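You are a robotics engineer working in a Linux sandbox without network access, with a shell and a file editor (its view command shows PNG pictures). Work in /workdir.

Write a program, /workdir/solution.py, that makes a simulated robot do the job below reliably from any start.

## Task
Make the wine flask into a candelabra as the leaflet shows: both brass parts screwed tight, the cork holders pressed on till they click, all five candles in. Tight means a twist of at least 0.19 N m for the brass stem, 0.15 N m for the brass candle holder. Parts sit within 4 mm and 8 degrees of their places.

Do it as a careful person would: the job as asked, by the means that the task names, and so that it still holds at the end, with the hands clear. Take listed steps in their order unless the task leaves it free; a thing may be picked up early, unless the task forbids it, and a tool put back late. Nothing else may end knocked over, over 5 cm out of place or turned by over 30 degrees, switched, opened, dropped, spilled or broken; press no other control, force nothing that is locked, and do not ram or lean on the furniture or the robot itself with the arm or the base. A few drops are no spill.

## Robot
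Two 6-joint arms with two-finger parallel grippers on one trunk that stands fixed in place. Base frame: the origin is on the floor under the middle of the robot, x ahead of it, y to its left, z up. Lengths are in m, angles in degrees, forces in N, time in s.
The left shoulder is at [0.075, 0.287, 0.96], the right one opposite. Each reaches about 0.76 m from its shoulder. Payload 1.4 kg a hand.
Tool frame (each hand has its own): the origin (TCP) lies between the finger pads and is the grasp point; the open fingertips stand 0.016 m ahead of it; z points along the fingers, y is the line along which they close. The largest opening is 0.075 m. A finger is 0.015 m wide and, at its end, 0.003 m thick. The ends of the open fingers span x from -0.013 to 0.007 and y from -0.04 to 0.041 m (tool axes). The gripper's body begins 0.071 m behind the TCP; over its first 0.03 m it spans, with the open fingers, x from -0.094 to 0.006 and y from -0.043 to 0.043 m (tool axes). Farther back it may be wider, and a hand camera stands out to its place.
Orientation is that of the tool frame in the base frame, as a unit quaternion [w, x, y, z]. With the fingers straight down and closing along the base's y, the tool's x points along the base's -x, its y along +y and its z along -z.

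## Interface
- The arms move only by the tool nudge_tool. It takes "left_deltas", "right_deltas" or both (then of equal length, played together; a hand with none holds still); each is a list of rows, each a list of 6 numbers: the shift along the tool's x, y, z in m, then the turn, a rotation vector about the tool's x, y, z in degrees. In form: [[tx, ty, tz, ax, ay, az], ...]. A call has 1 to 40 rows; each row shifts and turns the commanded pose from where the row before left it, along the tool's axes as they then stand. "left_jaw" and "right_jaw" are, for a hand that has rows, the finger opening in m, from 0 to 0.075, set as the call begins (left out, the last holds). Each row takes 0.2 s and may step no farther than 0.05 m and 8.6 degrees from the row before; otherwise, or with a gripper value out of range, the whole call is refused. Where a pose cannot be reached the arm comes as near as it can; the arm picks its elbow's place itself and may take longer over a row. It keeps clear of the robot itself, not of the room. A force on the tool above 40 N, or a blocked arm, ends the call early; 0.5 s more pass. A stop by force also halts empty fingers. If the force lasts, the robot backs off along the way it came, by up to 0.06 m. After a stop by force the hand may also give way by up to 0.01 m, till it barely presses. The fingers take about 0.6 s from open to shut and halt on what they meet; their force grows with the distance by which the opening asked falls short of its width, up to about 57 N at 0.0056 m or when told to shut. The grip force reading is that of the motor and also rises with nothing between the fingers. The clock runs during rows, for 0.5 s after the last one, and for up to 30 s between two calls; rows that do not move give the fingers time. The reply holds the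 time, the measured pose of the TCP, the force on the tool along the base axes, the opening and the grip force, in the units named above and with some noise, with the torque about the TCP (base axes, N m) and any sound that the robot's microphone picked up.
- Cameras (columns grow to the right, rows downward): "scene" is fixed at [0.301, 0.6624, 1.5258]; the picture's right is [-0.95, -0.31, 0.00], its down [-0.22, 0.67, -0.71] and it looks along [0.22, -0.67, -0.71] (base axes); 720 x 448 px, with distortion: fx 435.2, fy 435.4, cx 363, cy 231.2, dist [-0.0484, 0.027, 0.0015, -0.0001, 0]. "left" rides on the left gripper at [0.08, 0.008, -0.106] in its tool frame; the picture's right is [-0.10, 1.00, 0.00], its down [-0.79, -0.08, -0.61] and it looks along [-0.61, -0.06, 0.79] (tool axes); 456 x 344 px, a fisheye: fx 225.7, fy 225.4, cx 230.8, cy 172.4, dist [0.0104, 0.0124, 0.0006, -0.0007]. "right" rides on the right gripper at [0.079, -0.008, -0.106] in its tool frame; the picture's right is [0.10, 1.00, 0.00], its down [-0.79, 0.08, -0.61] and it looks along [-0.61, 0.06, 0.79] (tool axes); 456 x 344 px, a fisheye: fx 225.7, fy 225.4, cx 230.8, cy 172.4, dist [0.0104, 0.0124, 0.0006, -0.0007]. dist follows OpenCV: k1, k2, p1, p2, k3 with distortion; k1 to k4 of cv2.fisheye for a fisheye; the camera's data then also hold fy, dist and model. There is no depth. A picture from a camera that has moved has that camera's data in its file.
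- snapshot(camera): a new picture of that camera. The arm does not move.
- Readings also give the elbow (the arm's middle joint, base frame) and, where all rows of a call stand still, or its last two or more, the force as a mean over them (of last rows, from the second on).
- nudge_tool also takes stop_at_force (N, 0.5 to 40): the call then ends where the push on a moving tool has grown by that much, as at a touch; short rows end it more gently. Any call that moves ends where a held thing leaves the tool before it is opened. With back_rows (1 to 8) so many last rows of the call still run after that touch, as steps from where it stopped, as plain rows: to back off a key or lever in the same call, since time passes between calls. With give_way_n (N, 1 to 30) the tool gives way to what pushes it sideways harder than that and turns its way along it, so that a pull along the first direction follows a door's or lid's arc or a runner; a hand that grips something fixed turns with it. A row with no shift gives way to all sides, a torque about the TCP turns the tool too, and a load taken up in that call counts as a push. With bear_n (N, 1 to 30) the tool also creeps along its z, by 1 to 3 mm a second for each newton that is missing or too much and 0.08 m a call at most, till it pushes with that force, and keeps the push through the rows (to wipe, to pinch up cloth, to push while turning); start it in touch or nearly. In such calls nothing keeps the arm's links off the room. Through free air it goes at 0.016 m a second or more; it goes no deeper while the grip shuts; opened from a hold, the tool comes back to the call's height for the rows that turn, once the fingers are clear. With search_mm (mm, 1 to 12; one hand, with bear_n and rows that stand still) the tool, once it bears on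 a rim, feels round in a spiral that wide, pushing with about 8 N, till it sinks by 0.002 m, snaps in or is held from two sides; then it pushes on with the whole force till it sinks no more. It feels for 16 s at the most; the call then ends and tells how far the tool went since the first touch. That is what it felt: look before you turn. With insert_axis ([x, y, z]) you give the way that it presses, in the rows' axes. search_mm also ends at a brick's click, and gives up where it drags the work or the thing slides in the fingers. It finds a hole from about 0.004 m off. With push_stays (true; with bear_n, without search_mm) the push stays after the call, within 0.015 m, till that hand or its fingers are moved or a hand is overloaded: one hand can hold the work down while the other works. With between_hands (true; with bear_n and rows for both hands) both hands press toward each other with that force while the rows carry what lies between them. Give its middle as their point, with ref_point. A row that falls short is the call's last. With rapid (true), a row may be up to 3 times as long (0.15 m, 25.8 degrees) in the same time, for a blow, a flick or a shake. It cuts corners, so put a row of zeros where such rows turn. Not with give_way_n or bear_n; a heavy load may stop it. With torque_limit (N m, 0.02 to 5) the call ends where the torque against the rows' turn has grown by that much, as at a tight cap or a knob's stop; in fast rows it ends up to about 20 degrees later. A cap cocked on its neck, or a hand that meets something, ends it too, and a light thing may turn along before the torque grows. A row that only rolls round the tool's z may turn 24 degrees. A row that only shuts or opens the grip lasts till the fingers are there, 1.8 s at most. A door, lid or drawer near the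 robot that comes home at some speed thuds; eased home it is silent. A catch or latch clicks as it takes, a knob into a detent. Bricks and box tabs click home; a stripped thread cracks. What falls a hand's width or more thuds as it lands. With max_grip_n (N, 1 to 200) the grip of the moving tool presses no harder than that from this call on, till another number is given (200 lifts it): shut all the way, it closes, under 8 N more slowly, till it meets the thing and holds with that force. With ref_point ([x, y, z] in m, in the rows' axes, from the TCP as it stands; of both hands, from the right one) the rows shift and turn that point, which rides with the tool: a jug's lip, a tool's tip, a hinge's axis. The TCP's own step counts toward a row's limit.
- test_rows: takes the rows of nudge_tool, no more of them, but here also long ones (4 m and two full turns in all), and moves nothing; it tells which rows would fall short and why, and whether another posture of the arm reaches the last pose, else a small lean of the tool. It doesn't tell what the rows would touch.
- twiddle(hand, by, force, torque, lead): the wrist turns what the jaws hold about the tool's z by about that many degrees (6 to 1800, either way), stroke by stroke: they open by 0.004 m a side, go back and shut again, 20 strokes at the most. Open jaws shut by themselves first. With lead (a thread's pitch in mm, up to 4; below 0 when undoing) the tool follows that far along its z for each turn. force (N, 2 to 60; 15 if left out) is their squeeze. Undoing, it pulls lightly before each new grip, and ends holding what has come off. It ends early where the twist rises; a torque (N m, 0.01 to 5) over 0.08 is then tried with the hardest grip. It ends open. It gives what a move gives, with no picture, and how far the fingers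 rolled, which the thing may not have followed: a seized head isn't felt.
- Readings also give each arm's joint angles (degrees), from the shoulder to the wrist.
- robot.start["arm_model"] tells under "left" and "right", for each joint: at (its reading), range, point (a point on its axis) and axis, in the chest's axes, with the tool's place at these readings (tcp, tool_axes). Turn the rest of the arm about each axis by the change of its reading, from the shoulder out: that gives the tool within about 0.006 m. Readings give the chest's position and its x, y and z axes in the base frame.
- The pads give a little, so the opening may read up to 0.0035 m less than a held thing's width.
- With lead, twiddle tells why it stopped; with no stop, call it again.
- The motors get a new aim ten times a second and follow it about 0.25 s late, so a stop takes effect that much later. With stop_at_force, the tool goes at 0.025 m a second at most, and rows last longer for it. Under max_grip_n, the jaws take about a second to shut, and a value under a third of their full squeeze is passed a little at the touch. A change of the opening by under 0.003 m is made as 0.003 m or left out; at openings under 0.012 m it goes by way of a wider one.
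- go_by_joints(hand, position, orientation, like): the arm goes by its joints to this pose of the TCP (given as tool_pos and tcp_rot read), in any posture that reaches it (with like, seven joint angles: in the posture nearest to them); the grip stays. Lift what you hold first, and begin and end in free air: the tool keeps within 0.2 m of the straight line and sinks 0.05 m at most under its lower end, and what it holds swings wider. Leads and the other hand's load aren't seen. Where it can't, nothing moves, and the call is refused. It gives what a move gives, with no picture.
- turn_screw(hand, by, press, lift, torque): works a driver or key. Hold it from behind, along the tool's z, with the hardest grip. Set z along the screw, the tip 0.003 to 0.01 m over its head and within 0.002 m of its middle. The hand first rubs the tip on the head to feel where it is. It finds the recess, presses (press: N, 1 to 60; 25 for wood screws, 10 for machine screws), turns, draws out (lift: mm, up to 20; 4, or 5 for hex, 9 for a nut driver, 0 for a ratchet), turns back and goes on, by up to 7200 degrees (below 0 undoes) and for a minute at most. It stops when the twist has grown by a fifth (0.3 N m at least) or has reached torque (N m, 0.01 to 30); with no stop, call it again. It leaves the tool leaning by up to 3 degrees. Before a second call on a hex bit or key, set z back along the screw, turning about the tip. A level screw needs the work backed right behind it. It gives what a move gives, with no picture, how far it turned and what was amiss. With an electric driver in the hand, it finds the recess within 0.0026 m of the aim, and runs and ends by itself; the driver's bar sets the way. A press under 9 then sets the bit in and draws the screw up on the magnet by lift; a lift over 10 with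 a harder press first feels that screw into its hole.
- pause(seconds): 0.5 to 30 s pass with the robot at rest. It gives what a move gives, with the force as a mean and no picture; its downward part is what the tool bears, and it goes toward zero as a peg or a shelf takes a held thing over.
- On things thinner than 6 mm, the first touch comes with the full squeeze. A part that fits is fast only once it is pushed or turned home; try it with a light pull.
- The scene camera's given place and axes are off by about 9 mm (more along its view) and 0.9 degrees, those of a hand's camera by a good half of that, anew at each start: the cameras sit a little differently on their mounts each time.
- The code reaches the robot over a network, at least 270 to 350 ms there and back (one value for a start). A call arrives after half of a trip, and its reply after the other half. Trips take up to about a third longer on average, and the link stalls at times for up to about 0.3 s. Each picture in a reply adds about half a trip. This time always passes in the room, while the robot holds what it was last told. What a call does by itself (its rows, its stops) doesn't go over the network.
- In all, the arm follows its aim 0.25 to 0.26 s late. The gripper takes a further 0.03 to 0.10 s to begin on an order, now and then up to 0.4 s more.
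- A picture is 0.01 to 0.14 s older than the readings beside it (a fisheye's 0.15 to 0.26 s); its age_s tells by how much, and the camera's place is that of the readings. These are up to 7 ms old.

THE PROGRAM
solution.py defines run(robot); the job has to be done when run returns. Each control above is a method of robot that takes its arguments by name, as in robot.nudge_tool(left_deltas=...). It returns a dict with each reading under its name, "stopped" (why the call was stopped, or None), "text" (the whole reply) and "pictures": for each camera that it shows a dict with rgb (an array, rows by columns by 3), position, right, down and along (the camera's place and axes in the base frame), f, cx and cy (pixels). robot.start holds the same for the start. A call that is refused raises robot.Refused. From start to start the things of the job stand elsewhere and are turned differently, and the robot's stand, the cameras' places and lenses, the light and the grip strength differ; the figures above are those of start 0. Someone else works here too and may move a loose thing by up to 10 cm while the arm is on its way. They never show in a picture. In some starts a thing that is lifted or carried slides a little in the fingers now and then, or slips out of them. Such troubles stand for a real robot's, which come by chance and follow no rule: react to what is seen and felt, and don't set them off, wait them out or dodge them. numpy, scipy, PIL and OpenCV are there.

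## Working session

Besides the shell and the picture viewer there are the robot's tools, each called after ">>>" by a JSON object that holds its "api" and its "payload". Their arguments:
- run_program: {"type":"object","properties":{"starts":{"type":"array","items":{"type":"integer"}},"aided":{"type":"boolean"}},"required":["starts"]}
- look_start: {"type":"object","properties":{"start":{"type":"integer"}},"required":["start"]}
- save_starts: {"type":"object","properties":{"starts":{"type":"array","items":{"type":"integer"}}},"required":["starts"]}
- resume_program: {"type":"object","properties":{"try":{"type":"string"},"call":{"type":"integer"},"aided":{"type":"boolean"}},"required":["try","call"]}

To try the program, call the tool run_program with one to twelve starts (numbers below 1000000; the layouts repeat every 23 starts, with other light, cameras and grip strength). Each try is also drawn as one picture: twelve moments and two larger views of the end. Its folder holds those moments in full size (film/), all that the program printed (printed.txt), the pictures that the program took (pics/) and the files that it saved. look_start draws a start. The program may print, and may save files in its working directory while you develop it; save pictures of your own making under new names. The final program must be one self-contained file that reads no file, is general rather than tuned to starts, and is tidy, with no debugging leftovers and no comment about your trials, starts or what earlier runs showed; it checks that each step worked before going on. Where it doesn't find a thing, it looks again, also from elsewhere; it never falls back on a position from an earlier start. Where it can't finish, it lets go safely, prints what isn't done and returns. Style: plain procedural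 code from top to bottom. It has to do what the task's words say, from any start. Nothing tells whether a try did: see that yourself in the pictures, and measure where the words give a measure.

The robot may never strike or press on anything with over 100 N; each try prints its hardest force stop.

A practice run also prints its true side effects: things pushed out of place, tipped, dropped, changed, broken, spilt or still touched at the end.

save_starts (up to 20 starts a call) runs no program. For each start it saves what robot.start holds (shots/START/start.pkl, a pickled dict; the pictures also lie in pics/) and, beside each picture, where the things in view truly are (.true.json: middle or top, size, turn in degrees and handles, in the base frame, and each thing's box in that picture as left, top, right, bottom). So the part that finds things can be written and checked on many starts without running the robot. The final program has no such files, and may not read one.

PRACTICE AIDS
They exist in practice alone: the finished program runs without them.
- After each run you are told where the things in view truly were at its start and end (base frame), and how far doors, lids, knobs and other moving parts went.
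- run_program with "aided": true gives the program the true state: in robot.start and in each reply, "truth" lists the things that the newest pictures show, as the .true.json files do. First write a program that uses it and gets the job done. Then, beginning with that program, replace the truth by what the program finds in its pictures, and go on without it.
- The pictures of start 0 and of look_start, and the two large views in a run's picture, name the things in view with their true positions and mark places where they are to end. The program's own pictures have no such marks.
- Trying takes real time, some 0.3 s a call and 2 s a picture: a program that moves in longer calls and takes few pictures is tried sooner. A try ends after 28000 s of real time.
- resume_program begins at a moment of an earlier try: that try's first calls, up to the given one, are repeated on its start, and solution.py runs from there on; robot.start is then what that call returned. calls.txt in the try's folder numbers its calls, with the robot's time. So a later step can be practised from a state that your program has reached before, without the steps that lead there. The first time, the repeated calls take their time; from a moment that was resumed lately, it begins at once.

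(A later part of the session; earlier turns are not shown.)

```bash
cd /workdir && ls && wc -l src/*.py && cat b.sh && cat src/a_kin.py src/b_motion.py
```

```text
b.sh
exp
old
par
pics
py
runs
shots
solution.py
src
start0
tools
v
  138 src/a_kin.py
  183 src/b_motion.py
  107 src/c_shapes.py
  134 src/d_scene.py
  214 src/e_vision.py
  194 src/f_survey.py
  229 src/g_plan.py
  508 src/h_task.py
   96 src/z_dev.py
 1803 total
#!/bin/bash
# development build; optional arguments: folder:call ... to resume from
cd /workdir; cat src/[a-y]_*.py $EXTRA src/z_dev.py > solution.py
if [ -n "$1" ]; then python3 - "$@" <<'P' >> solution.py
import sys
print('_RESUME =',[(a.split(':')[0],int(a.split(':')[1])) for a in sys.argv[1:]])
P
fi
[ -n "$LIMIT" ] && echo "_LIMIT = $LIMIT" >> solution.py
python3 -B -c "import solution"
"""Makes the wine flask into a candelabra. Lengths are in mm, angles in degrees, in the base frame."""
from functools import cache

import cv2
import numpy as np
from scipy.linalg import block_diag
from scipy.sparse.csgraph import dijkstra
from scipy.spatial import ConvexHull
from scipy.spatial.distance import cdist
from scipy.spatial.transform import Rotation

# ---------------------------------------------------------------- geometry and kinematics

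HANDS = ('left', 'right')
SIDE = {'left': -1.0, 'right': 1.0}
OTHER = {'left': 'right', 'right': 'left'}
SHOULDER = {hand: np.array([60.0, -300 * SIDE[hand], 960.0]) for hand in HANDS}
LIMITS = np.array([[-148, 173], [-88, 118], [2, 175], [-88, 88], [2, 178], [-118, 118.0]])
WRIST_TO_TCP = np.array([44.0, 0.0, 166.3])
UP = np.array([0.0, 0.0, 1.0])
TABLE = 740.0
DICE = np.random.default_rng(0)


def norm(v):
    return np.linalg.norm(v, axis=-1)


def unit(v):
    return v / (norm(v)[..., None] + 1e-12)


def wrap(angle, period=360):
    return (angle + period / 2) % period - period / 2


def heading(v):
    return np.degrees(np.arctan2(v[..., 1], v[..., 0]))


def level(angle):
    """The level unit vector with this heading."""
    return spin(2, angle)[..., 0]


def turn(vector):
    return cv2.Rodrigues(np.radians(np.asarray(vector, float)))[0]


def turn_vector(matrix):
    return np.degrees(Rotation.from_matrix(matrix).as_rotvec())


def between(a, b):
    return np.degrees(np.arctan2(norm(np.cross(a, b)), np.vecdot(a, b)))


def turn_onto(a, b):
    """The shortest turn that takes direction a to direction b."""
    return turn(unit(np.cross(a, b)) * between(a, b))


def spin(axis, angle):
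    """Turns about a coordinate axis, for one angle or an array of them."""
    a = np.radians(angle)
    i, j = (axis + 1) % 3, (axis + 2) % 3
    R = np.zeros(np.shape(a) + (3, 3))
    R[..., axis, axis] = 1
    R[..., i, i] = R[..., j, j] = np.cos(a)
    R[..., j, i] = np.sin(a)
    R[..., i, j] = -R[..., j, i]
    return R


def attitude(yaw, pitch, roll=0):
    """Tool axes: at pitch 0 the fingers point down, at 90 they point level toward yaw."""
    return spin(2, yaw) @ spin(1, 180 - pitch) @ spin(2, roll)


def chain(hand, q):
    """Shoulder, elbow, forearm end, wrist and TCP, and the tool's axes, at joint angles q."""
    s = SIDE[hand]
    R = spin(2, s * q[..., 0])
    points = [SHOULDER[hand] + R @ [20.0, 0, 0]]
    for angle, link in ((q[..., 1], [0, 0, 264.0]), (q[..., 2] - 90, [245.0, 0, 60]), (q[..., 3], [74.0, 0, 0])):
        R = R @ spin(1, angle)
        points.append(points[-1] + R @ link)
    R = R @ spin(2, s * (90 - q[..., 4])) @ spin(0, s * q[..., 5]) @ spin(1, 90)
    return points + [points[-1] + R @ WRIST_TO_TCP], R


def forward(hand, q):
    points, R = chain(hand, q)
    return points[-1], R


def inverse(hand, p, R):
    """Joint angles for a tool pose, and how far they are from a limit (below 0: out of reach)."""
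    s = SIDE[hand]
    wrist = p - R @ WRIST_TO_TCP - SHOULDER[hand]
    swing = heading(wrist)
    A = spin(2, -swing) @ R
    aside = np.degrees(np.arcsin(np.clip(A[..., 1, 2], -1, 1)))
    dip = -heading(A[..., ::2, 2])
    roll = heading((spin(2, -aside) @ spin(1, -dip) @ A)[..., 1:, 1])
    span = np.stack([norm(wrist[..., :2]) - 20, wrist[..., 2]], -1) - 74 * level(-dip)[..., :2]
    upper, lower = 264.0, np.hypot(245, 60)
    c = (norm(span) ** 2 - upper ** 2 - lower ** 2) / (2 * upper * lower)
    bend = np.degrees(np.arccos(np.clip(c, -1, 1)))
    shoulder = 90 - heading(span) - heading(lower * level(bend) + [upper, 0, 0])
    elbow = bend + np.degrees(np.arctan2(60, 245))
    q = np.stack([s * swing, shoulder, elbow, dip - shoulder - elbow + 90, 90 - s * aside, s * roll], -1)
    return q, np.minimum(leeway(q), bend - 15 - 100 * np.maximum(c - 1, 0))


def leeway(q):
    return np.minimum(q - LIMITS[:, 0], LIMITS[:, 1] - q).min(-1)


def nudged(values):
    """The values, then copies with each in turn a hundredth larger."""
    return values[..., None, :] + 0.01 * np.eye(values.shape[-1] + 1)[:, 1:]


def jacobian(hand, q, point=(0, 0, 0)):
    """How a point of the tool shifts, and how the tool turns, for each degree of each joint."""
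    p, R = forward(hand, nudged(q))
    p = p + R @ np.asarray(point, float)
    return np.c_[p[1:] - p[0], turn_vector(R[1:] @ R[0].T)].T / 0.01


def gravity(hand, q):
    """About the torque (N m) that the arm's weight puts on each joint."""
    (shoulder, elbow, fore, wrist, _), R = chain(hand, nudged(q))
    mass_height = (0.6 * shoulder + 1.02 * elbow + 0.52 * fore + 1.27 * wrist + R @ [8.0, 0, 59])[..., 2]
    return -9.8e-3 * (mass_height[..., 1:] - mass_height[..., :1]) / np.radians(0.01)


# ---------------------------------------------------------------- the arms

FRICTION = np.array([0.42, 1.35, 0.8, 1.0, 0.75, 0.9])     # how far a moving joint trails its command
BACKLASH = np.array([0.19, 0.05, 0.05, 0.07, 0.15, 0.1])   # how far its reading is ahead of it then
STIFFNESS = np.radians([80, 80, 80, 10, 10, 10])           # N m for each degree of lag
MIDDLE = np.array([0, 20, 90, 40, 90, 0])
OPEN = 75.0
ARM = {}
JOB = {}


def begin_arms(robot):
    JOB['robot'] = robot
    for hand in HANDS:
        ARM[hand] = dict(errors=np.zeros(29), friction=FRICTION.copy(), bias=np.zeros(6), load=0.0, held=None)
    take_readings(robot.start)
    for hand in HANDS:
        anchor(hand)


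def anchor(hand):
    """Commands the pose that the arm has, so that the program knows where the next rows begin."""
    arm = ARM[hand]
    arm['command'] = np.clip(arm['read'], LIMITS[:, 0] + 1, LIMITS[:, 1] - 1)
    p, R = forward(hand, arm['command'])
    try:
        take_readings(JOB['robot'].go_by_joints(
            hand=hand, position=(p / 1000).tolist(), like=np.insert(arm['command'], 2, 0).tolist(),
            orientation=Rotation.from_matrix(R).as_quat(scalar_first=True).tolist()))
    except JOB['robot'].Refused as refusal:
        say('REFUSED', refusal)
        arm['command'] = arm['read'].copy()


def take_readings(reply):
    """Joins the rounded joint angles and tool pose of a reply into finer joint angles."""
    for hand, arm in ARM.items():
        q = np.delete(np.array(reply[hand + '_joint angles'], float), 2)
        p, R = forward(hand, q)
        turned = turn_vector(Rotation.from_quat(reply[hand + '_tcp_rot'], scalar_first=True).as_matrix() @ R.T)
        J = jacobian(hand, q)
        miss = np.r_[np.array(reply[hand + '_tool_pos']) * 1000 - p, turned]
        arm['read'] = q + J.T @ np.linalg.solve(J @ J.T + 1.5 * np.eye(6), miss)
        arm['opening'] = reply[hand + '_opening'] * 1000
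        arm['grip'] = reply[hand + '_gripper_force']


def lag(hand):
    return ARM[hand]['command'] - ARM[hand]['read']


def slack(trailing):
    return BACKLASH * np.tanh(1.6 * trailing / FRICTION)


def joints(hand):
    """The joint readings without the gears' backlash."""
    return ARM[hand]['read'] - slack(lag(hand))


def joint_errors(hand, q, errors):
    """Offset, sag under weight, scale error and play of each joint."""
    offset, sag, scale = errors[..., :6], errors[..., 6:12], errors[..., 12:18]
    return offset + sag * gravity(hand, q) + scale * (q - MIDDLE) / 100 + errors[..., 23:]


def true_pose(hand, q, errors):
    """Where the tool is, given the errors of the joints and the shift and lean of the arm's base."""
    p, R = forward(hand, q + joint_errors(hand, q, errors))
    lean = spin(0, errors[..., 21]) @ spin(1, errors[..., 22])
    return SHOULDER[hand] + errors[..., 18:21] + np.matvec(lean, p - SHOULDER[hand]), lean @ R


def tool(hand):
    return true_pose(hand, joints(hand), ARM[hand]['errors'])


def aim(hand, p, R):
    """The joint readings that put the tool truly at this pose, and their margin."""
    errors = ARM[hand]['errors']
    lean = spin(0, errors[21]) @ spin(1, errors[22])
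    q, margin = inverse(hand, SHOULDER[hand] + (p - SHOULDER[hand] - errors[18:21]) @ lean, lean.T @ R)
    q = q - joint_errors(hand, q - errors[:6], errors)
    return q, np.minimum(margin, leeway(q))


def bearing(hand, q):
    """The lag at which the joints rest free of friction: it bears the hand's load and the motors' own bias."""
    return ARM[hand]['bias'] + ARM[hand]['load'] * np.degrees(jacobian(hand, q)[2]) / 1000 / STIFFNESS


def play(hand, commands, still=1, jaw=None, pace=1.0, **options):
    """Sends joint commands as rows of nudge_tool, and returns the text of the replies."""
    arm = ARM[hand]
    path = [arm['command']]
    for q in commands:
        q = np.clip(q, LIMITS[:, 0] + 0.2, LIMITS[:, 1] - 0.2)
        p, R = forward(hand, np.linspace(path[-1], q, 9))
        rows = 8 * max(norm(np.diff(p, axis=0)).max() / 45, norm(turn_vector(R[:-1].mT @ R[1:])).max() / 8)
        path += list(np.linspace(path[-1], q, int(rows / pace) + 2)[1:])
    path += [path[-1]] * still
    p, R = forward(hand, np.array(path))
    rows = np.c_[np.einsum('nij,ni->nj', R[:-1], np.diff(p, axis=0)) / 1000, turn_vector(R[:-1].mT @ R[1:])]
    if jaw is not None:
        options[hand + '_jaw'] = float(np.clip(jaw, 0, OPEN)) / 1000
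    text = ''
    for first in range(0, len(rows), 40):
        reply = JOB['robot'].nudge_tool(**{hand + '_deltas': rows[first:first + 40].round(9).tolist()}, **options)
        take_readings(reply)
        text += reply['text']
        arm['moved'] = True
        arm['command'] = path[min(first + 40, len(rows))]
        if reply['stopped'] or 'short' in reply['text']:
            anchor(hand)
            raise RuntimeError('the %s arm was stopped: %s' % (hand, reply['stopped'] or reply['text']))
    return text


def grip(hand, opening, force=200, still=2):
    return play(hand, [], still=still, jaw=opening, max_grip_n=force)


def follow(hand, path, touching=False, **options):
    """Leads the joints along a path, each command ahead of it by the joint's friction, which is learned in free air."""
    arm = ARM[hand]
    last = joints(hand)
    trailing = lag(hand) - bearing(hand, last)
    run = np.zeros(6)
    commands = []
    for q in path:
        moving = abs(q - last) > 0.04
        way = np.sign(q - last) * moving
        trailing = np.where(moving, way * arm['friction'], trailing)
        run = np.where(way * run < 0, 0, run) + (q - last) * moving
        for passed in ([q] if commands else [last, q]):
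            commands.append(passed + trailing + slack(trailing) + bearing(hand, passed))
        last = np.where(moving, q, last)
    text = play(hand, commands, **options)
    if not touching:
        excess = (lag(hand) - bearing(hand, last) - trailing).clip(-1, 1) * (abs(run) > 0.5)
        arm['bias'] = (arm['bias'] + 0.5 * excess).clip(-2, 2)
        arm['friction'] = (arm['friction'] + 0.1 * np.sign(run) * excess).clip(0.6 * FRICTION, 1.4 * FRICTION)
    return text


def glide(hand, p, R, step=8.0, **options):
    """Moves the tool along a straight line, slower toward its end."""
    p0, R0 = tool(hand)
    swing = turn_vector(R @ R0.T)
    count = int(1.4 * max(norm(p - p0), 4 * norm(swing)) / step) + 2
    shares = 1 - np.linspace(1, 0, count + 1)[1:] ** 1.5
    return follow(hand, [aim(hand, p0 + s * (p - p0), turn(s * swing) @ R0)[0] for s in shares], **options)


def relax(hand):
    play(hand, [ARM[hand]['read'] + bearing(hand, joints(hand))])


def tap(hand, step):
    """Turns joints by about a small step with a short pulse; a steady push would make them stick and then jump."""
    rest = ARM[hand]['read'] + bearing(hand, joints(hand))
    play(hand, [rest + np.sign(step) * (ARM[hand]['friction'] + 2.2 * np.sqrt(abs(step))), rest + step / 2], still=0)


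def trim(hand, point, target, tolerance, rise):
    """Taps a point of the tool to the target: the wrist joints set its place, the shoulder its height."""
    zeal = np.ones(6)
    for count in range(16):
        p, R = tool(hand)
        q, miss = joints(hand), target - p - R @ point
        if norm(miss[:2]) < tolerance and abs(miss[2]) < rise:
            break
        step = np.zeros(6)
        J = jacobian(hand, q, point)
        used, rows = ([3, 4], 2) if abs(miss[2]) < 0.7 * rise else ([1, 3, 4], 3)
        step[used] = np.clip(np.linalg.solve(J[:rows, used], miss[:rows]), -1.5, 1.5)
        step *= abs(step) * norm(J[:3].T) > 0.6 * tolerance
        tap(hand, zeal * step)
        done = np.divide(joints(hand) - q, step, out=np.ones(6), where=step != 0)
        zeal = (zeal * 1.6 ** (1 - done).clip(-1.5, 1)).clip(0.4, 4)
        say('    tap', miss.round(1), step[[1, 3, 4]], (joints(hand) - q)[[1, 3, 4]])
```

```bash
cd /workdir && cat src/c_shapes.py src/d_scene.py src/e_vision.py
```

```text
# ---------------------------------------------------------------- shapes

STEP = 1.0                                  # spacing of the points along an edge
FACETS = level(np.arange(24) * 15.0)


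def along(a, b):
    """Evenly spaced points between a and b."""
    count = int(norm(b - a) / STEP) + 1
    return a + np.outer((np.arange(count) + 0.5) / count, b - a)


def lathe(*profile, x=0.0, sign=1, rims=(0, -1)):
    """Convex pieces turned about an upright axis from (radius, height) pairs; sign -1 makes a hollow."""
    profile = np.array(profile, float)
    pieces = []
    for (r0, z0), (r1, z1) in zip(profile, profile[1:]):
        slope = (r1 - r0) / (z1 - z0)
        walls = np.c_[FACETS - slope * UP, slope * z0 - 0.99 * r0 - x * FACETS[:, 0]]
        sides = along(np.array([x, r0, z0, slope]), np.array([x, r1, z1, slope]))
        pieces.append(dict(sign=[sign], planes=[np.r_[walls, [[0, 0, -1, z0], [0, 0, 1, -z1]]]], sides=sides,
                           bounds=[[x, 0, (z0 + z1) / 2, 0, 0, (z1 - z0) / 2, max(r0, r1)]]))
    for r, z in profile[list(rims)]:
        out = level(np.linspace(0, 360, int(2 * np.pi * r / STEP), endpoint=False))
        pieces.append(dict(edges=np.c_[r * out + [x, 0, z], np.cross(UP, out)]))
    return pieces


def loft(*sections, sign=1):
    """Convex pieces between level rectangles, each given as (z, x0, x1, y0, y1)."""
    rings = np.array([[(x0, y0, z), (x1, y0, z), (x1, y1, z), (x0, y1, z)] for z, x0, x1, y0, y1 in sections], float)
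    lines = [(ring[k - 1], ring[k]) for ring in rings[[0, -1]] for k in range(4)]
    pieces = []
    for lower, upper in zip(rings, rings[1:]):
        corners = np.r_[lower, upper]
        lines += zip(lower, upper)
        pieces.append(dict(sign=[sign], planes=[np.resize(ConvexHull(corners).equations, (26, 4))],
                           bounds=[np.r_[corners.min(0) + corners.max(0), np.ptp(corners, axis=0), 0] / 2]))
    return pieces + [dict(edges=along(np.r_[a, unit(b - a)], np.r_[b, unit(b - a)])) for a, b in lines]


def drum(radius, z0, z1, **options):
    return lathe((radius, z0), (radius, z1), **options)


def bore(radius, z0, z1, **options):
    return drum(radius, z0, z1, sign=-1, **options)


def block(length, width, z0, z1, sign=1):
    return loft(*[(z, -length / 2, length / 2, -width / 2, width / 2) for z in (z0, z1)], sign=sign)


def shape(pieces, colour=None, coloured_from=-np.inf):
    """Joins pieces. The colour is given by the lowest and highest hue, saturation and brightness."""
    empty = dict(sign=np.zeros(0), planes=np.zeros((0, 26, 4)), bounds=np.zeros((0, 7)),
                 edges=np.zeros((0, 6)), sides=np.zeros((0, 4)))
    joined = {key: np.concatenate([none] + [piece.get(key, none) for piece in pieces]) for key, none in empty.items()}
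    bounds = joined['bounds'] = joined['bounds'][joined['sign'] > 0]
    half = bounds[:, 3:6] + bounds[:, 6:] * [1, 1, 0]
    low, high = (bounds[:, :3] - half).min(0), (bounds[:, :3] + half).max(0)
    points = np.random.default_rng(0).uniform(np.maximum(low, [-np.inf, -np.inf, coloured_from]), high, (600, 3))
    inside = ((joined['planes'] @ np.c_[points, np.ones(600)].T).max(1) < -2).any(0)
    skin = np.concatenate([joined['edges'][::11, :3]] + [r * FACETS[::2] + [x, 0, z] for x, r, z, _ in joined['sides'][::-20]])
    return dict(joined, colour=colour, core=points[inside][:40], skin=skin, middle=(low + high) / 2, size=high - low)


@cache
def fingers(opening, stout=0):
    sections = np.array(FINGER) + [2 * stout, -2 * stout, stout, opening / 2, opening / 2 + stout]
    return shape(loft(*sections) + loft(*sections * [1, 1, 1, -1, -1]), ((-60, 0, 0), (300, 1, 0.55)))


def wooden_arm(notch, web, colour):
    pegs = drum(3, 14, 26.4, x=PEG) + drum(3, 14, 26.4, x=-PEG)
    return shape(block(200, 18, 0, 14) + block(18.4, 18, *notch, sign=-1) + bore(3.45, *web) + pegs, colour)


FINGER = (-63.5, -97, 8, 2.2, 23.6), (-56.5, -60, 8.9, 2.1, 23.2), (-14.8, -27, 7.9, 0, 6.4), (12.5, -7.6, 7, 0, 2)
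PALM = shape(loft(*[(z, -75, -14, -30, 30) for z in (-200, -100)], *[(z, -105, 8, -55, 55) for z in (-90, -61)]))
PEG = 86.0
SLOTS = np.arange(-2, 3) * 36.0
BRASS = (33, 0.48, 0.1), (75, 1, 9)
WOOD = (28, 0.3, 0.35), (58, 0.68, 9)
CANDLE = lathe((6.5, 0), (6.5, 75), (1.5, 83.5), rims=(0,))
SHAPES = {
    'flask': shape(lathe((50, 0), (53.5, 12), (58, 28), (63, 46), (64.2, 62), (61.3, 80), (58, 101), rims=(0,))
                   + lathe((52, 101), (47, 110), (35.4, 123), (23.5, 136), (16.4, 151), (13.7, 163), (13.2, 176),
                           rims=(0,))
                   + drum(15.9, 176, 182, rims=()) + drum(13.1, 182, 201, rims=(1,)) + bore(8.6, 182, 201, rims=(1,)),
                   ((75, 0.1, 0.08), (150, 0.6, 0.5)), coloured_from=105),
    'stem': shape(drum(18, 0, 22) + bore(14.5, 0, 16, rims=(0,)) + drum(3, 22, 82, rims=(1,)), BRASS),
    'pan': shape(drum(29, 0, 10) + bore(27.4, 2.5, 10, rims=(0,)) + drum(9, 2.5, 10.4, rims=(1,))
                 + bore(3.3, 0, 10.4), ((5, 0.33, 0.2), (31, 1, 9))),
    'dark': wooden_arm((7, 14), (0, 7), ((5, 0.18, 0.12), (60, 0.62, 0.7))),
    'pale': wooden_arm((0, 7), (7, 14), WOOD),
    'bead': shape(lathe((10.5, 0), (13, 7), (13, 17), (10.5, 24)) + bore(3.3, 0, 24), ((-35, 0.15, 0.1), (12, 0.7, 1))),
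    'dish': shape(drum(22, 0, 9) + bore(20.4, 2, 9, rims=(0,)) + bore(3.4, 0, 2), ((-60, 0, 0.45), (300, 0.11, 9))),
    'holder': shape(drum(13.8, 0, 28) + bore(7.2, 12, 28, rims=(1,)) + bore(3.3, 0, 10, rims=(0,)), BRASS),
    'cork': shape(drum(12, 0, 28) + bore(7.2, 12, 28, rims=(1,)) + bore(3.3, 0, 10, rims=(0,)),
                  ((25, 0.28, 0.15), (64, 0.85, 9))),
    'red': shape(CANDLE, ((-25, 0.4, 0.1), (17, 1, 9))),
    'white': shape(CANDLE, ((-60, 0, 0.4), (110, 0.25, 9))),
    'rack': shape(block(184, 44, 0, 21), WOOD),
}


# ---------------------------------------------------------------- what is where: a Kalman filter over arms and things

THINGS = []
ERROR_SPREAD = np.r_[[1.2, 1.2, 1.2, 2.5, 2.5, 3], [0, .05, .12, .2, .25, .2], [.3] * 6, [5, 3, 3], [.4, .4]]
ERROR_MEAN = np.r_[[0] * 6, [0, .05, 0, .4, .6, .1], [.25, .35, .9, .5, .25, 0], [0, 0, 0], [0, 0]]
PLAY = np.array([0.15, 0.15, 0.15, 0.2, 0.2, 0.2])          # what a joint may be off by from one pose to the next
ON_TABLE = np.array([1, 1, 0.005, 0.01, 0.01, 0.4])         # how a thing that stands on the table may be off


def begin_scene(pictures):
    JOB.update(spread=np.diag(np.tile(np.r_[ERROR_SPREAD, PLAY], 2) ** 2), fallen=set(), unseen=np.ones(GRID.shape[:2]))
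    for number, hand in enumerate(HANDS):
        arm, picture = ARM[hand], pictures[hand]
        arm.update(at=slice(29 * number, 29 * number + 29), errors=np.r_[ERROR_MEAN, np.zeros(6)], looked=joints(hand))
        p, R = forward(hand, arm['read'])
        axes = Rotation.from_matrix(np.c_[picture['right'], picture['down'], picture['along']]).as_matrix()
        mount = (np.array(picture['position']) * 1000 - p) @ R, R.T @ axes
        arm['camera'] = place(dict(number=-1), hand, *mount, [5, 4, 5, 0.45, 0.45, 0.45])
        for kind, form in (('fingers', fingers(round(arm['opening'], 1))), ('palm', PALM)):
            arm[kind] = place(dict(number=-1, kind=kind, form=form), hand, np.zeros(3), np.eye(3), np.zeros(6))


def place(thing, parent, p, R, spread):
    """Sets a thing's pose on its parent (None, a hand or a thing), and how far off it may be."""
    if 'at' not in thing:
        thing['at'] = slice(len(JOB['spread']), len(JOB['spread']) + 6)
        JOB['spread'] = np.pad(JOB['spread'], (0, 6))
    thing.update(parent=parent, p=np.array(p, float), R=R)
    JOB['spread'][thing['at']] = JOB['spread'][:, thing['at']] = 0
    loosen(thing, spread)
    return thing


def add(kind, parent, p, R, spread):
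    thing = dict(number=len(JOB['spread']), kind=kind, form=SHAPES[kind], belief=0.0, tints=[], mounted=False)
    THINGS.append(place(thing, parent, p, R, spread))
    return thing


def hang(thing, parent, spread):
    """Lets a thing ride on another parent from now on."""
    (p, R), (origin, axes) = pose(thing), pose(parent)
    place(thing, parent, (p - origin) @ axes, axes.T @ R, spread)


def loosen(thing, spread):
    JOB['spread'][thing['at'], thing['at']] += np.diag(np.square(spread))


def pose(node):
    if node is None:
        return np.zeros(3), np.eye(3)
    if isinstance(node, str):
        return tool(node)
    p, R = pose(node['parent'])
    return p + R @ node['p'], R @ node['R']


def spot(node, point):
    p, R = pose(node)
    return p + R @ np.asarray(point, float)


def middle(thing):
    return spot(thing, thing['form']['middle'])


def every(*kinds):
    return [thing for thing in THINGS if thing['kind'] in kinds]


def others(*things):
    return [thing for thing in THINGS if thing not in things]


def forget(thing):
    THINGS[:] = [other for other in others(thing) if other['parent'] is not thing]


def clearance(points, things):
    """About how far each point is from the nearest of these things."""
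    least = np.full(points.shape[:-1], 90.0)
    for thing in things:
        form, (p, R) = thing['form'], pose(thing)
        local = (points - p) @ R
        near = (abs(local - form['middle']) < form['size'] / 2 + 90).all(-1)
        beyond = abs(local[near][:, None] - form['bounds'][:, :3]) - form['bounds'][:, 3:6]
        aside = norm(beyond[..., :2].clip(0)) - form['bounds'][:, 6]
        least[near] = np.minimum(least[near], np.hypot(aside.clip(0), beyond[..., 2].clip(0)).min(1, initial=90))
    return least


def sensitivity(node, point):
    """How a point that rides on the node shifts, and how the node turns, with each unknown."""
    J = np.zeros((6, len(JOB['spread'])))
    while isinstance(node, dict):
        R = pose(node['parent'])[1]
        lever = np.radians(np.cross(R.T, point - pose(node)[0]).T)
        J[:, node['at']] = np.block([[R, lever], [np.zeros((3, 3)), R]])
        node = node['parent']
    if node:
        p, R = true_pose(node, joints(node), nudged(ARM[node]['errors']))
        p = p + R @ ((point - p[0]) @ R[0])
        J[:, ARM[node]['at']] = np.c_[p[1:] - p[0], turn_vector(R[1:] @ R[0].T)].T / 0.01
    return J


def learn(J, weight, pull, error):
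    """Kalman update from a fit with these normal equations and this error of its own."""
    gain = JOB['spread'] @ J.T @ np.linalg.inv(np.eye(len(J)) + weight @ (J @ JOB['spread'] @ J.T + error))
    change = gain @ pull
    JOB['spread'] -= gain @ weight @ J @ JOB['spread']
    JOB['spread'] = (JOB['spread'] + JOB['spread'].T) / 2
    for arm in ARM.values():
        arm['errors'] = arm['errors'] + change[arm['at']]
    for thing in THINGS + [arm['camera'] for arm in ARM.values()]:
        thing['p'] = thing['p'] + change[thing['at']][:3]
        thing['R'] = turn(change[thing['at']][3:]) @ thing['R']


def allow_for_play():
    """The farther an arm has gone since the last picture, the less is known of its joints' play."""
    for hand, arm in ARM.items():
        kept = np.exp(-norm(joints(hand) - arm['looked']) / 25 - 0.3 * arm.pop('moved', 0))
        play_at = np.arange(29)[23:] + arm['at'].start
        arm['errors'][23:] *= kept
        JOB['spread'][play_at] *= kept
        JOB['spread'][:, play_at] *= kept
        loosen(arm, np.sqrt(1 - kept ** 2) * np.r_[0.01 * ERROR_SPREAD, PLAY])
        arm['looked'] = joints(hand)
        arm['fingers']['form'] = fingers(round(arm['opening'], 1))



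# ---------------------------------------------------------------- matching shapes to pictures

def develop(hand, raw):
    """Prepares a hand camera's picture: its edges by direction, its colours and its rays."""
    rgb = np.asarray(raw['rgb'], np.float32)
    picture = dict(hand=hand, camera=ARM[hand]['camera'], focal=np.array([raw['f'], raw['fy']]),
                   centre=np.array([raw['cx'], raw['cy']]), bend=np.r_[1, raw['dist']][::-1])
    tone = cv2.GaussianBlur(130 * (rgb / 130) ** 1.9, (0, 0), 0.6) + 25
    tone = picture['tone'] = 2.5 * tone - 1.5 * tone.mean(2, keepdims=True)
    light = 32 * cv2.blur(tone, (5, 5)).mean(2, keepdims=True)
    dx, dy = (cv2.Scharr(tone, -1, *order) / light for order in ((1, 0), (0, 1)))
    across = np.array([((c * dx + s * dy) ** 2).sum(2) for c, s, _ in level(np.arange(8) * 22.5).astype(np.float32)])
    picture['edges'] = across / (across + 3 * np.roll(across, 4, 0) + 0.05 ** 2)
    pixels = np.stack(np.meshgrid(np.arange(rgb.shape[1]), np.arange(rgb.shape[0])), -1)
    flat = (pixels - picture['centre']) / picture['focal']
    angles = np.linspace(0, 1.5, 200)
    angle = np.interp(norm(flat), angles * np.polyval(picture['bend'], angles ** 2), angles)[..., None]
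    picture['rays'] = np.concatenate([unit(flat) * np.sin(angle), np.cos(angle)], -1)
    picture['framed'] = framed(picture, pixels)
    smooth = cv2.GaussianBlur(rgb, (0, 0), 0.8) + 1
    hsv = cv2.cvtColor(smooth, cv2.COLOR_RGB2HSV)
    green = cv2.inRange(hsv, (130, 0.15, 50), (175, 0.35, 256)) > 0
    if green.sum() > 2000:
        ARM[hand]['white'] = np.median(smooth[green], 0) / [0.78, 1, 0.89]
    hsv = cv2.cvtColor(smooth / np.float32(ARM[hand].get('white', 140)), cv2.COLOR_RGB2HSV)
    hsv[..., 0] = wrap(hsv[..., 0] - 120) + 120
    picture['hsv'] = hsv
    return picture


def coloured(picture, colour):
    return cv2.inRange(picture['hsv'], *np.array(colour, float)) > 0


def framed(picture, pixels):
    size = picture['tone'].shape[1::-1]
    return ((pixels > 2) & (pixels < np.subtract(size, 3))).all(-1) & (norm(pixels - picture['centre']) < 245)


def project(picture, eye, points):
    v = (points - eye[0]) @ eye[1]
    angle = np.arctan2(norm(v[..., :2]), v[..., 2])[..., None]
    return picture['centre'] + picture['focal'] * unit(v[..., :2]) * angle * np.polyval(picture['bend'], angle ** 2)


def behind(form, p, R, eye, points):
    """Which points are hidden from the eye by a shape at this pose."""
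    start, ray = (eye - p) @ R, (points - eye) @ R
    share = np.clip(ray @ (form['middle'] - start) / norm(ray) ** 2, 0, 1)
    near = norm(start + share[:, None] * ray - form['middle']) < norm(form['size']) / 2
    if near.any():
        rate = form['planes'][..., :3] @ ray[near].T + 1e-9
        cut = -(form['planes'] @ np.r_[start, 1])[..., None] / rate
        through = np.where(rate > 0, cut, 1).min(1).clip(0, 1) - np.where(rate < 0, cut, 0).max(1).clip(0, 1)
        near[near] = form['sign'] @ through.clip(0) * norm(ray[near]) > 0.7
    return near


def blockers(hand, *but):
    """All that can be in the way of a hand's camera; the other hand's fingers are taken a little stouter."""
    things = others(*but) + [part for part in (ARM[hand]['fingers'], ARM[hand]['palm']) if part not in but]
    solids = [(thing['form'], *pose(thing)) for thing in things]
    return solids + [(form, *tool(OTHER[hand])) for form in (PALM, fingers(round(ARM[OTHER[hand]]['opening']), 2))]


def in_sight(picture, eye, points, solids):
    clear = framed(picture, project(picture, eye, points))
    for solid in solids:
        clear[clear] = ~behind(*solid, eye[0], points[clear])
    return clear


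def outline(form, p, R, eye):
    """Points and directions of the edges and silhouettes that a shape shows to the eye."""
    local = (eye - p) @ R
    stride = max(1, round(norm(local - form['middle']) / 100 / STEP))
    x, r, z, slope = form['sides'][::stride].T
    cosine = (r + slope * (local[2] - z)) / np.hypot(local[0] - x, local[1])
    rows = [form['edges'][::stride]]
    for side in (-1, 1):
        out = level(np.degrees(np.arctan2(local[1], local[0] - x) + side * np.arccos(cosine.clip(-1, 1))))
        rows.append(np.c_[r[:, None] * out + np.c_[x, 0 * x, z], slope[:, None] * out + UP][abs(cosine) < 1])
    rows = np.concatenate(rows)
    rows = rows[~behind(form, np.zeros(3), np.eye(3), local, rows[:, :3])]
    return p + rows[:, :3] @ R.T, rows[:, 3:] @ R.T


def nearest_edges(picture, pixels, normals, reach):
    """How far along each normal the picture has an edge, and how clear that edge is."""
    steps = np.arange(-reach - 1, reach + 1.1, 0.5)
    sideways = np.array([-1, 0, 1])[:, None, None, None] * (normals[:, None, ::-1] * [1, -1])
    places = (pixels[:, None] + steps[:, None] * normals[:, None] + sideways).astype(np.float32)
    profile = np.mean([cv2.remap(picture['tone'], at, None, cv2.INTER_CUBIC, borderMode=cv2.BORDER_REPLICATE)
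                       for at in places], 0)
    slope = norm(profile[:, 2:] - profile[:, :-2]) / profile.mean((1, 2))[:, None]
    before, here, after = slope[:, :-2], slope[:, 1:-1], slope[:, 2:]
    peak = here * ((here >= before) & (here > after))
    offset = steps[2:-2] + 0.25 * (after - before) / np.maximum(2 * here - before - after, 1e-6) * (peak > 0)
    best = np.arange(len(pixels)), (np.sqrt(peak) * np.exp(-(offset / reach) ** 2)).argmax(1)
    return offset[best], peak[best] ** 2 / (peak[best] ** 2 + 0.04 ** 2)


def leverage(normals):
    """Weights by which the few points at the ends of a long outline count as much as its sides."""
    weights = (normals @ np.linalg.inv(normals.T @ normals / len(normals) + 0.05 * np.eye(2)) * normals).sum(1)
    return weights / weights.sum()


def vote(picture, form, pixels, normals, core, motion):
    """The mix of these motions at which the outline meets most edges and the core most of its colour."""
    mean = motion.mean(0)
    by_shift = mean @ np.linalg.inv(mean.T @ mean + 0.1 * np.eye(2))
    warp = np.matvec((np.eye(len(mean)) - by_shift @ mean.T) @ (motion - mean), normals)
    _, sizes, modes = np.linalg.svd(warp / np.sqrt(len(warp)), full_matrices=False)
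    reach = np.minimum(3 * norm(mean.T) + 1, 45).astype(int)
    shifts = np.mgrid[-reach[0]:reach[0] + 1, -reach[1]:reach[1] + 1].reshape(2, -1).T
    last = np.subtract(picture['tone'].shape[1::-1], 1)
    base = -0.008 * norm(shifts @ by_shift.T) ** 2
    if len(core):
        x, y = (core.round().astype(int) + shifts[:, None]).clip(0, last).T
        base += 0.5 * coloured(picture, form['colour'])[y, x].mean(0)
    some = slice(None, None, len(pixels) // 200 + 1)
    way = (heading(normals[some]) / 22.5).round().astype(int)[:, None] % 8
    steps, results = min(int(1.3 * sizes[0]), 6), []
    for amount in np.arange(-steps, steps + 1) * 2.5 / max(steps, 2):
        x, y = ((pixels + amount * modes[0] @ motion)[some].round().astype(int) + shifts[:, None]).clip(0, last).T
        votes = leverage(normals[some]) @ picture['edges'][way, y, x] + base - 0.008 * amount ** 2
        results.append((votes.max(), amount, by_shift @ shifts[votes.argmax()] + amount * modes[0]))
    return max(results)[2]


def fitting_error(form, R, ray, focal):
    """What blur, shadows and gleams may add to a fit's shift, turn and stoutness."""
    grain = norm(ray) / focal
    shift = (0.15 * grain) ** 2 * np.eye(3) + np.outer(ray, ray) * (0.4 * grain / form['size'].max()) ** 2
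    turned = (55 * grain) ** 2 / (norm(form['size']) ** 2 - form['size'] ** 2)
    return block_diag(shift, R * turned @ R.T, 0.25 ** 2)


def match(picture, form, p, R, spread, solids, focus=None):
    """Fits a shape to the picture, from a pose that may be off by spread (shift and turn at its focus)."""
    eye = pose(picture['camera'])
    pivot = form['middle'] if focus is None else (focus - p) @ R
    centre = p + R @ pivot
    error = fitting_error(form, R, centre - eye[0], picture['focal'][0])
    spread = np.pad(spread, (0, 1)) + error
    change = np.zeros(7)
    for reach in (0, 4, 3, 2, 1.5, 1.5):
        axes = turn(change[3:6]) @ R
        origin = centre + change[:3] - axes @ pivot
        points, directions = outline(form, origin, axes, eye[0])
        clear = in_sight(picture, eye, points, solids)
        shown = clear.mean()
        if focus is not None:
            clear &= norm(points - focus) < 60
        if clear.sum() < 10:
            return dict(score=0, colour=0, shown=0, surprise=0, merit=0)
        points, directions = points[clear], directions[clear]
        pixels = project(picture, eye, points)
        by_shift = (project(picture, eye, points[:, None] + 0.1 * np.eye(3)) - pixels[:, None]) / 0.1
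        by_turn = np.radians(np.cross((points - centre - change[:3])[..., None], by_shift, axis=1))
        motion = np.concatenate([by_shift, by_turn], 1)
        normals = unit(np.vecmat(directions, by_shift))[:, ::-1] * [1, -1]
        core = origin + form['core'] @ axes.T
        core = project(picture, eye, core[in_sight(picture, eye, core, solids)])
        if not reach:
            unit_changes = np.linalg.cholesky(spread[:6, :6])
            change[:6] = unit_changes @ vote(picture, form, pixels, normals, core, unit_changes.T @ motion)
            continue
        outward = np.sign(((pixels - project(picture, eye, centre + change[:3])) * normals).sum(1))
        J = np.c_[np.matvec(motion, normals), outward]
        pixels = pixels + change[6].clip(-1, 1) * outward[:, None] * normals
        offset, clarity = nearest_edges(picture, pixels, normals, reach)
        weights = clarity / (1 + (offset / (0.4 * reach)) ** 2) / (0.6 ** 2 + len(J) / 400)
        weight, pull = J.T * weights @ J, J.T * weights @ (offset + J @ change)
        change = spread @ np.linalg.solve(np.eye(7) + weight @ spread, pull)
    x, y = pixels.round().astype(int).T
    aligned = picture['edges'][(heading(normals) / 22.5).round().astype(int) % 8, y, x]
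    x, y = core.round().astype(int).T
    score = leverage(normals) @ (np.sqrt(clarity * aligned) * np.exp(-offset ** 2))
    surprise = change @ np.linalg.solve(spread, change)
    return dict(p=origin, R=axes, weight=weight, pull=pull, error=error, pixels=pixels, shown=shown, change=change,
                score=score, surprise=surprise, merit=score - 0.004 * surprise, tints=picture['hsv'][y, x],
                colour=coloured(picture, form['colour'])[y, x].mean() if len(core) else 1)


def track(picture, thing, focus=None, least=0.5, upset=None, of=None):
    """Looks for a thing where it is expected and learns from a good fit. If it fits poorly there,
    it may have been upset by that much, itself or with the thing that it is part of."""
    centre = middle(thing) if focus is None else focus
    J = sensitivity(thing, centre) - sensitivity(picture['camera'], centre)
    spread, solids = J @ JOB['spread'] @ J.T, blockers(picture['hand'], thing)
    fit = dict(match(picture, thing['form'], *pose(thing), spread, solids, focus), upset=False)
    if upset is not None and fit['merit'] < 0.72:
        own = J[:, (of or thing)['at']]
        other = match(picture, thing['form'], *pose(thing), spread + own * np.square(upset) @ own.T, solids, focus)
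        if other['merit'] > fit['merit'] + 0.08:
            fit = dict(other, upset=True)
    fit['good'] = fit['score'] > least + 0.05 * fit['upset'] and fit['surprise'] < 30
    fit['good'] &= thing['parent'] is not None or focus is not None or (fit['colour'] > 0.3 and fit['shown'] > 0.4)
    if fit['good']:
        if fit['upset']:
            loosen(of or thing, upset)
        doubt = max(1, 9 - 10 * fit['score']) * max(1, fit['surprise'] / 6)
        learn(np.pad(J, ((0, 1), (0, 0))), fit['weight'] / doubt, fit['pull'] / doubt, fit['error'] * doubt)
    note(picture, thing, fit)
    return fit


def photograph(hand):
    allow_for_play()
    return develop(hand, JOB['robot'].snapshot(camera=hand)['pictures'][hand])
```

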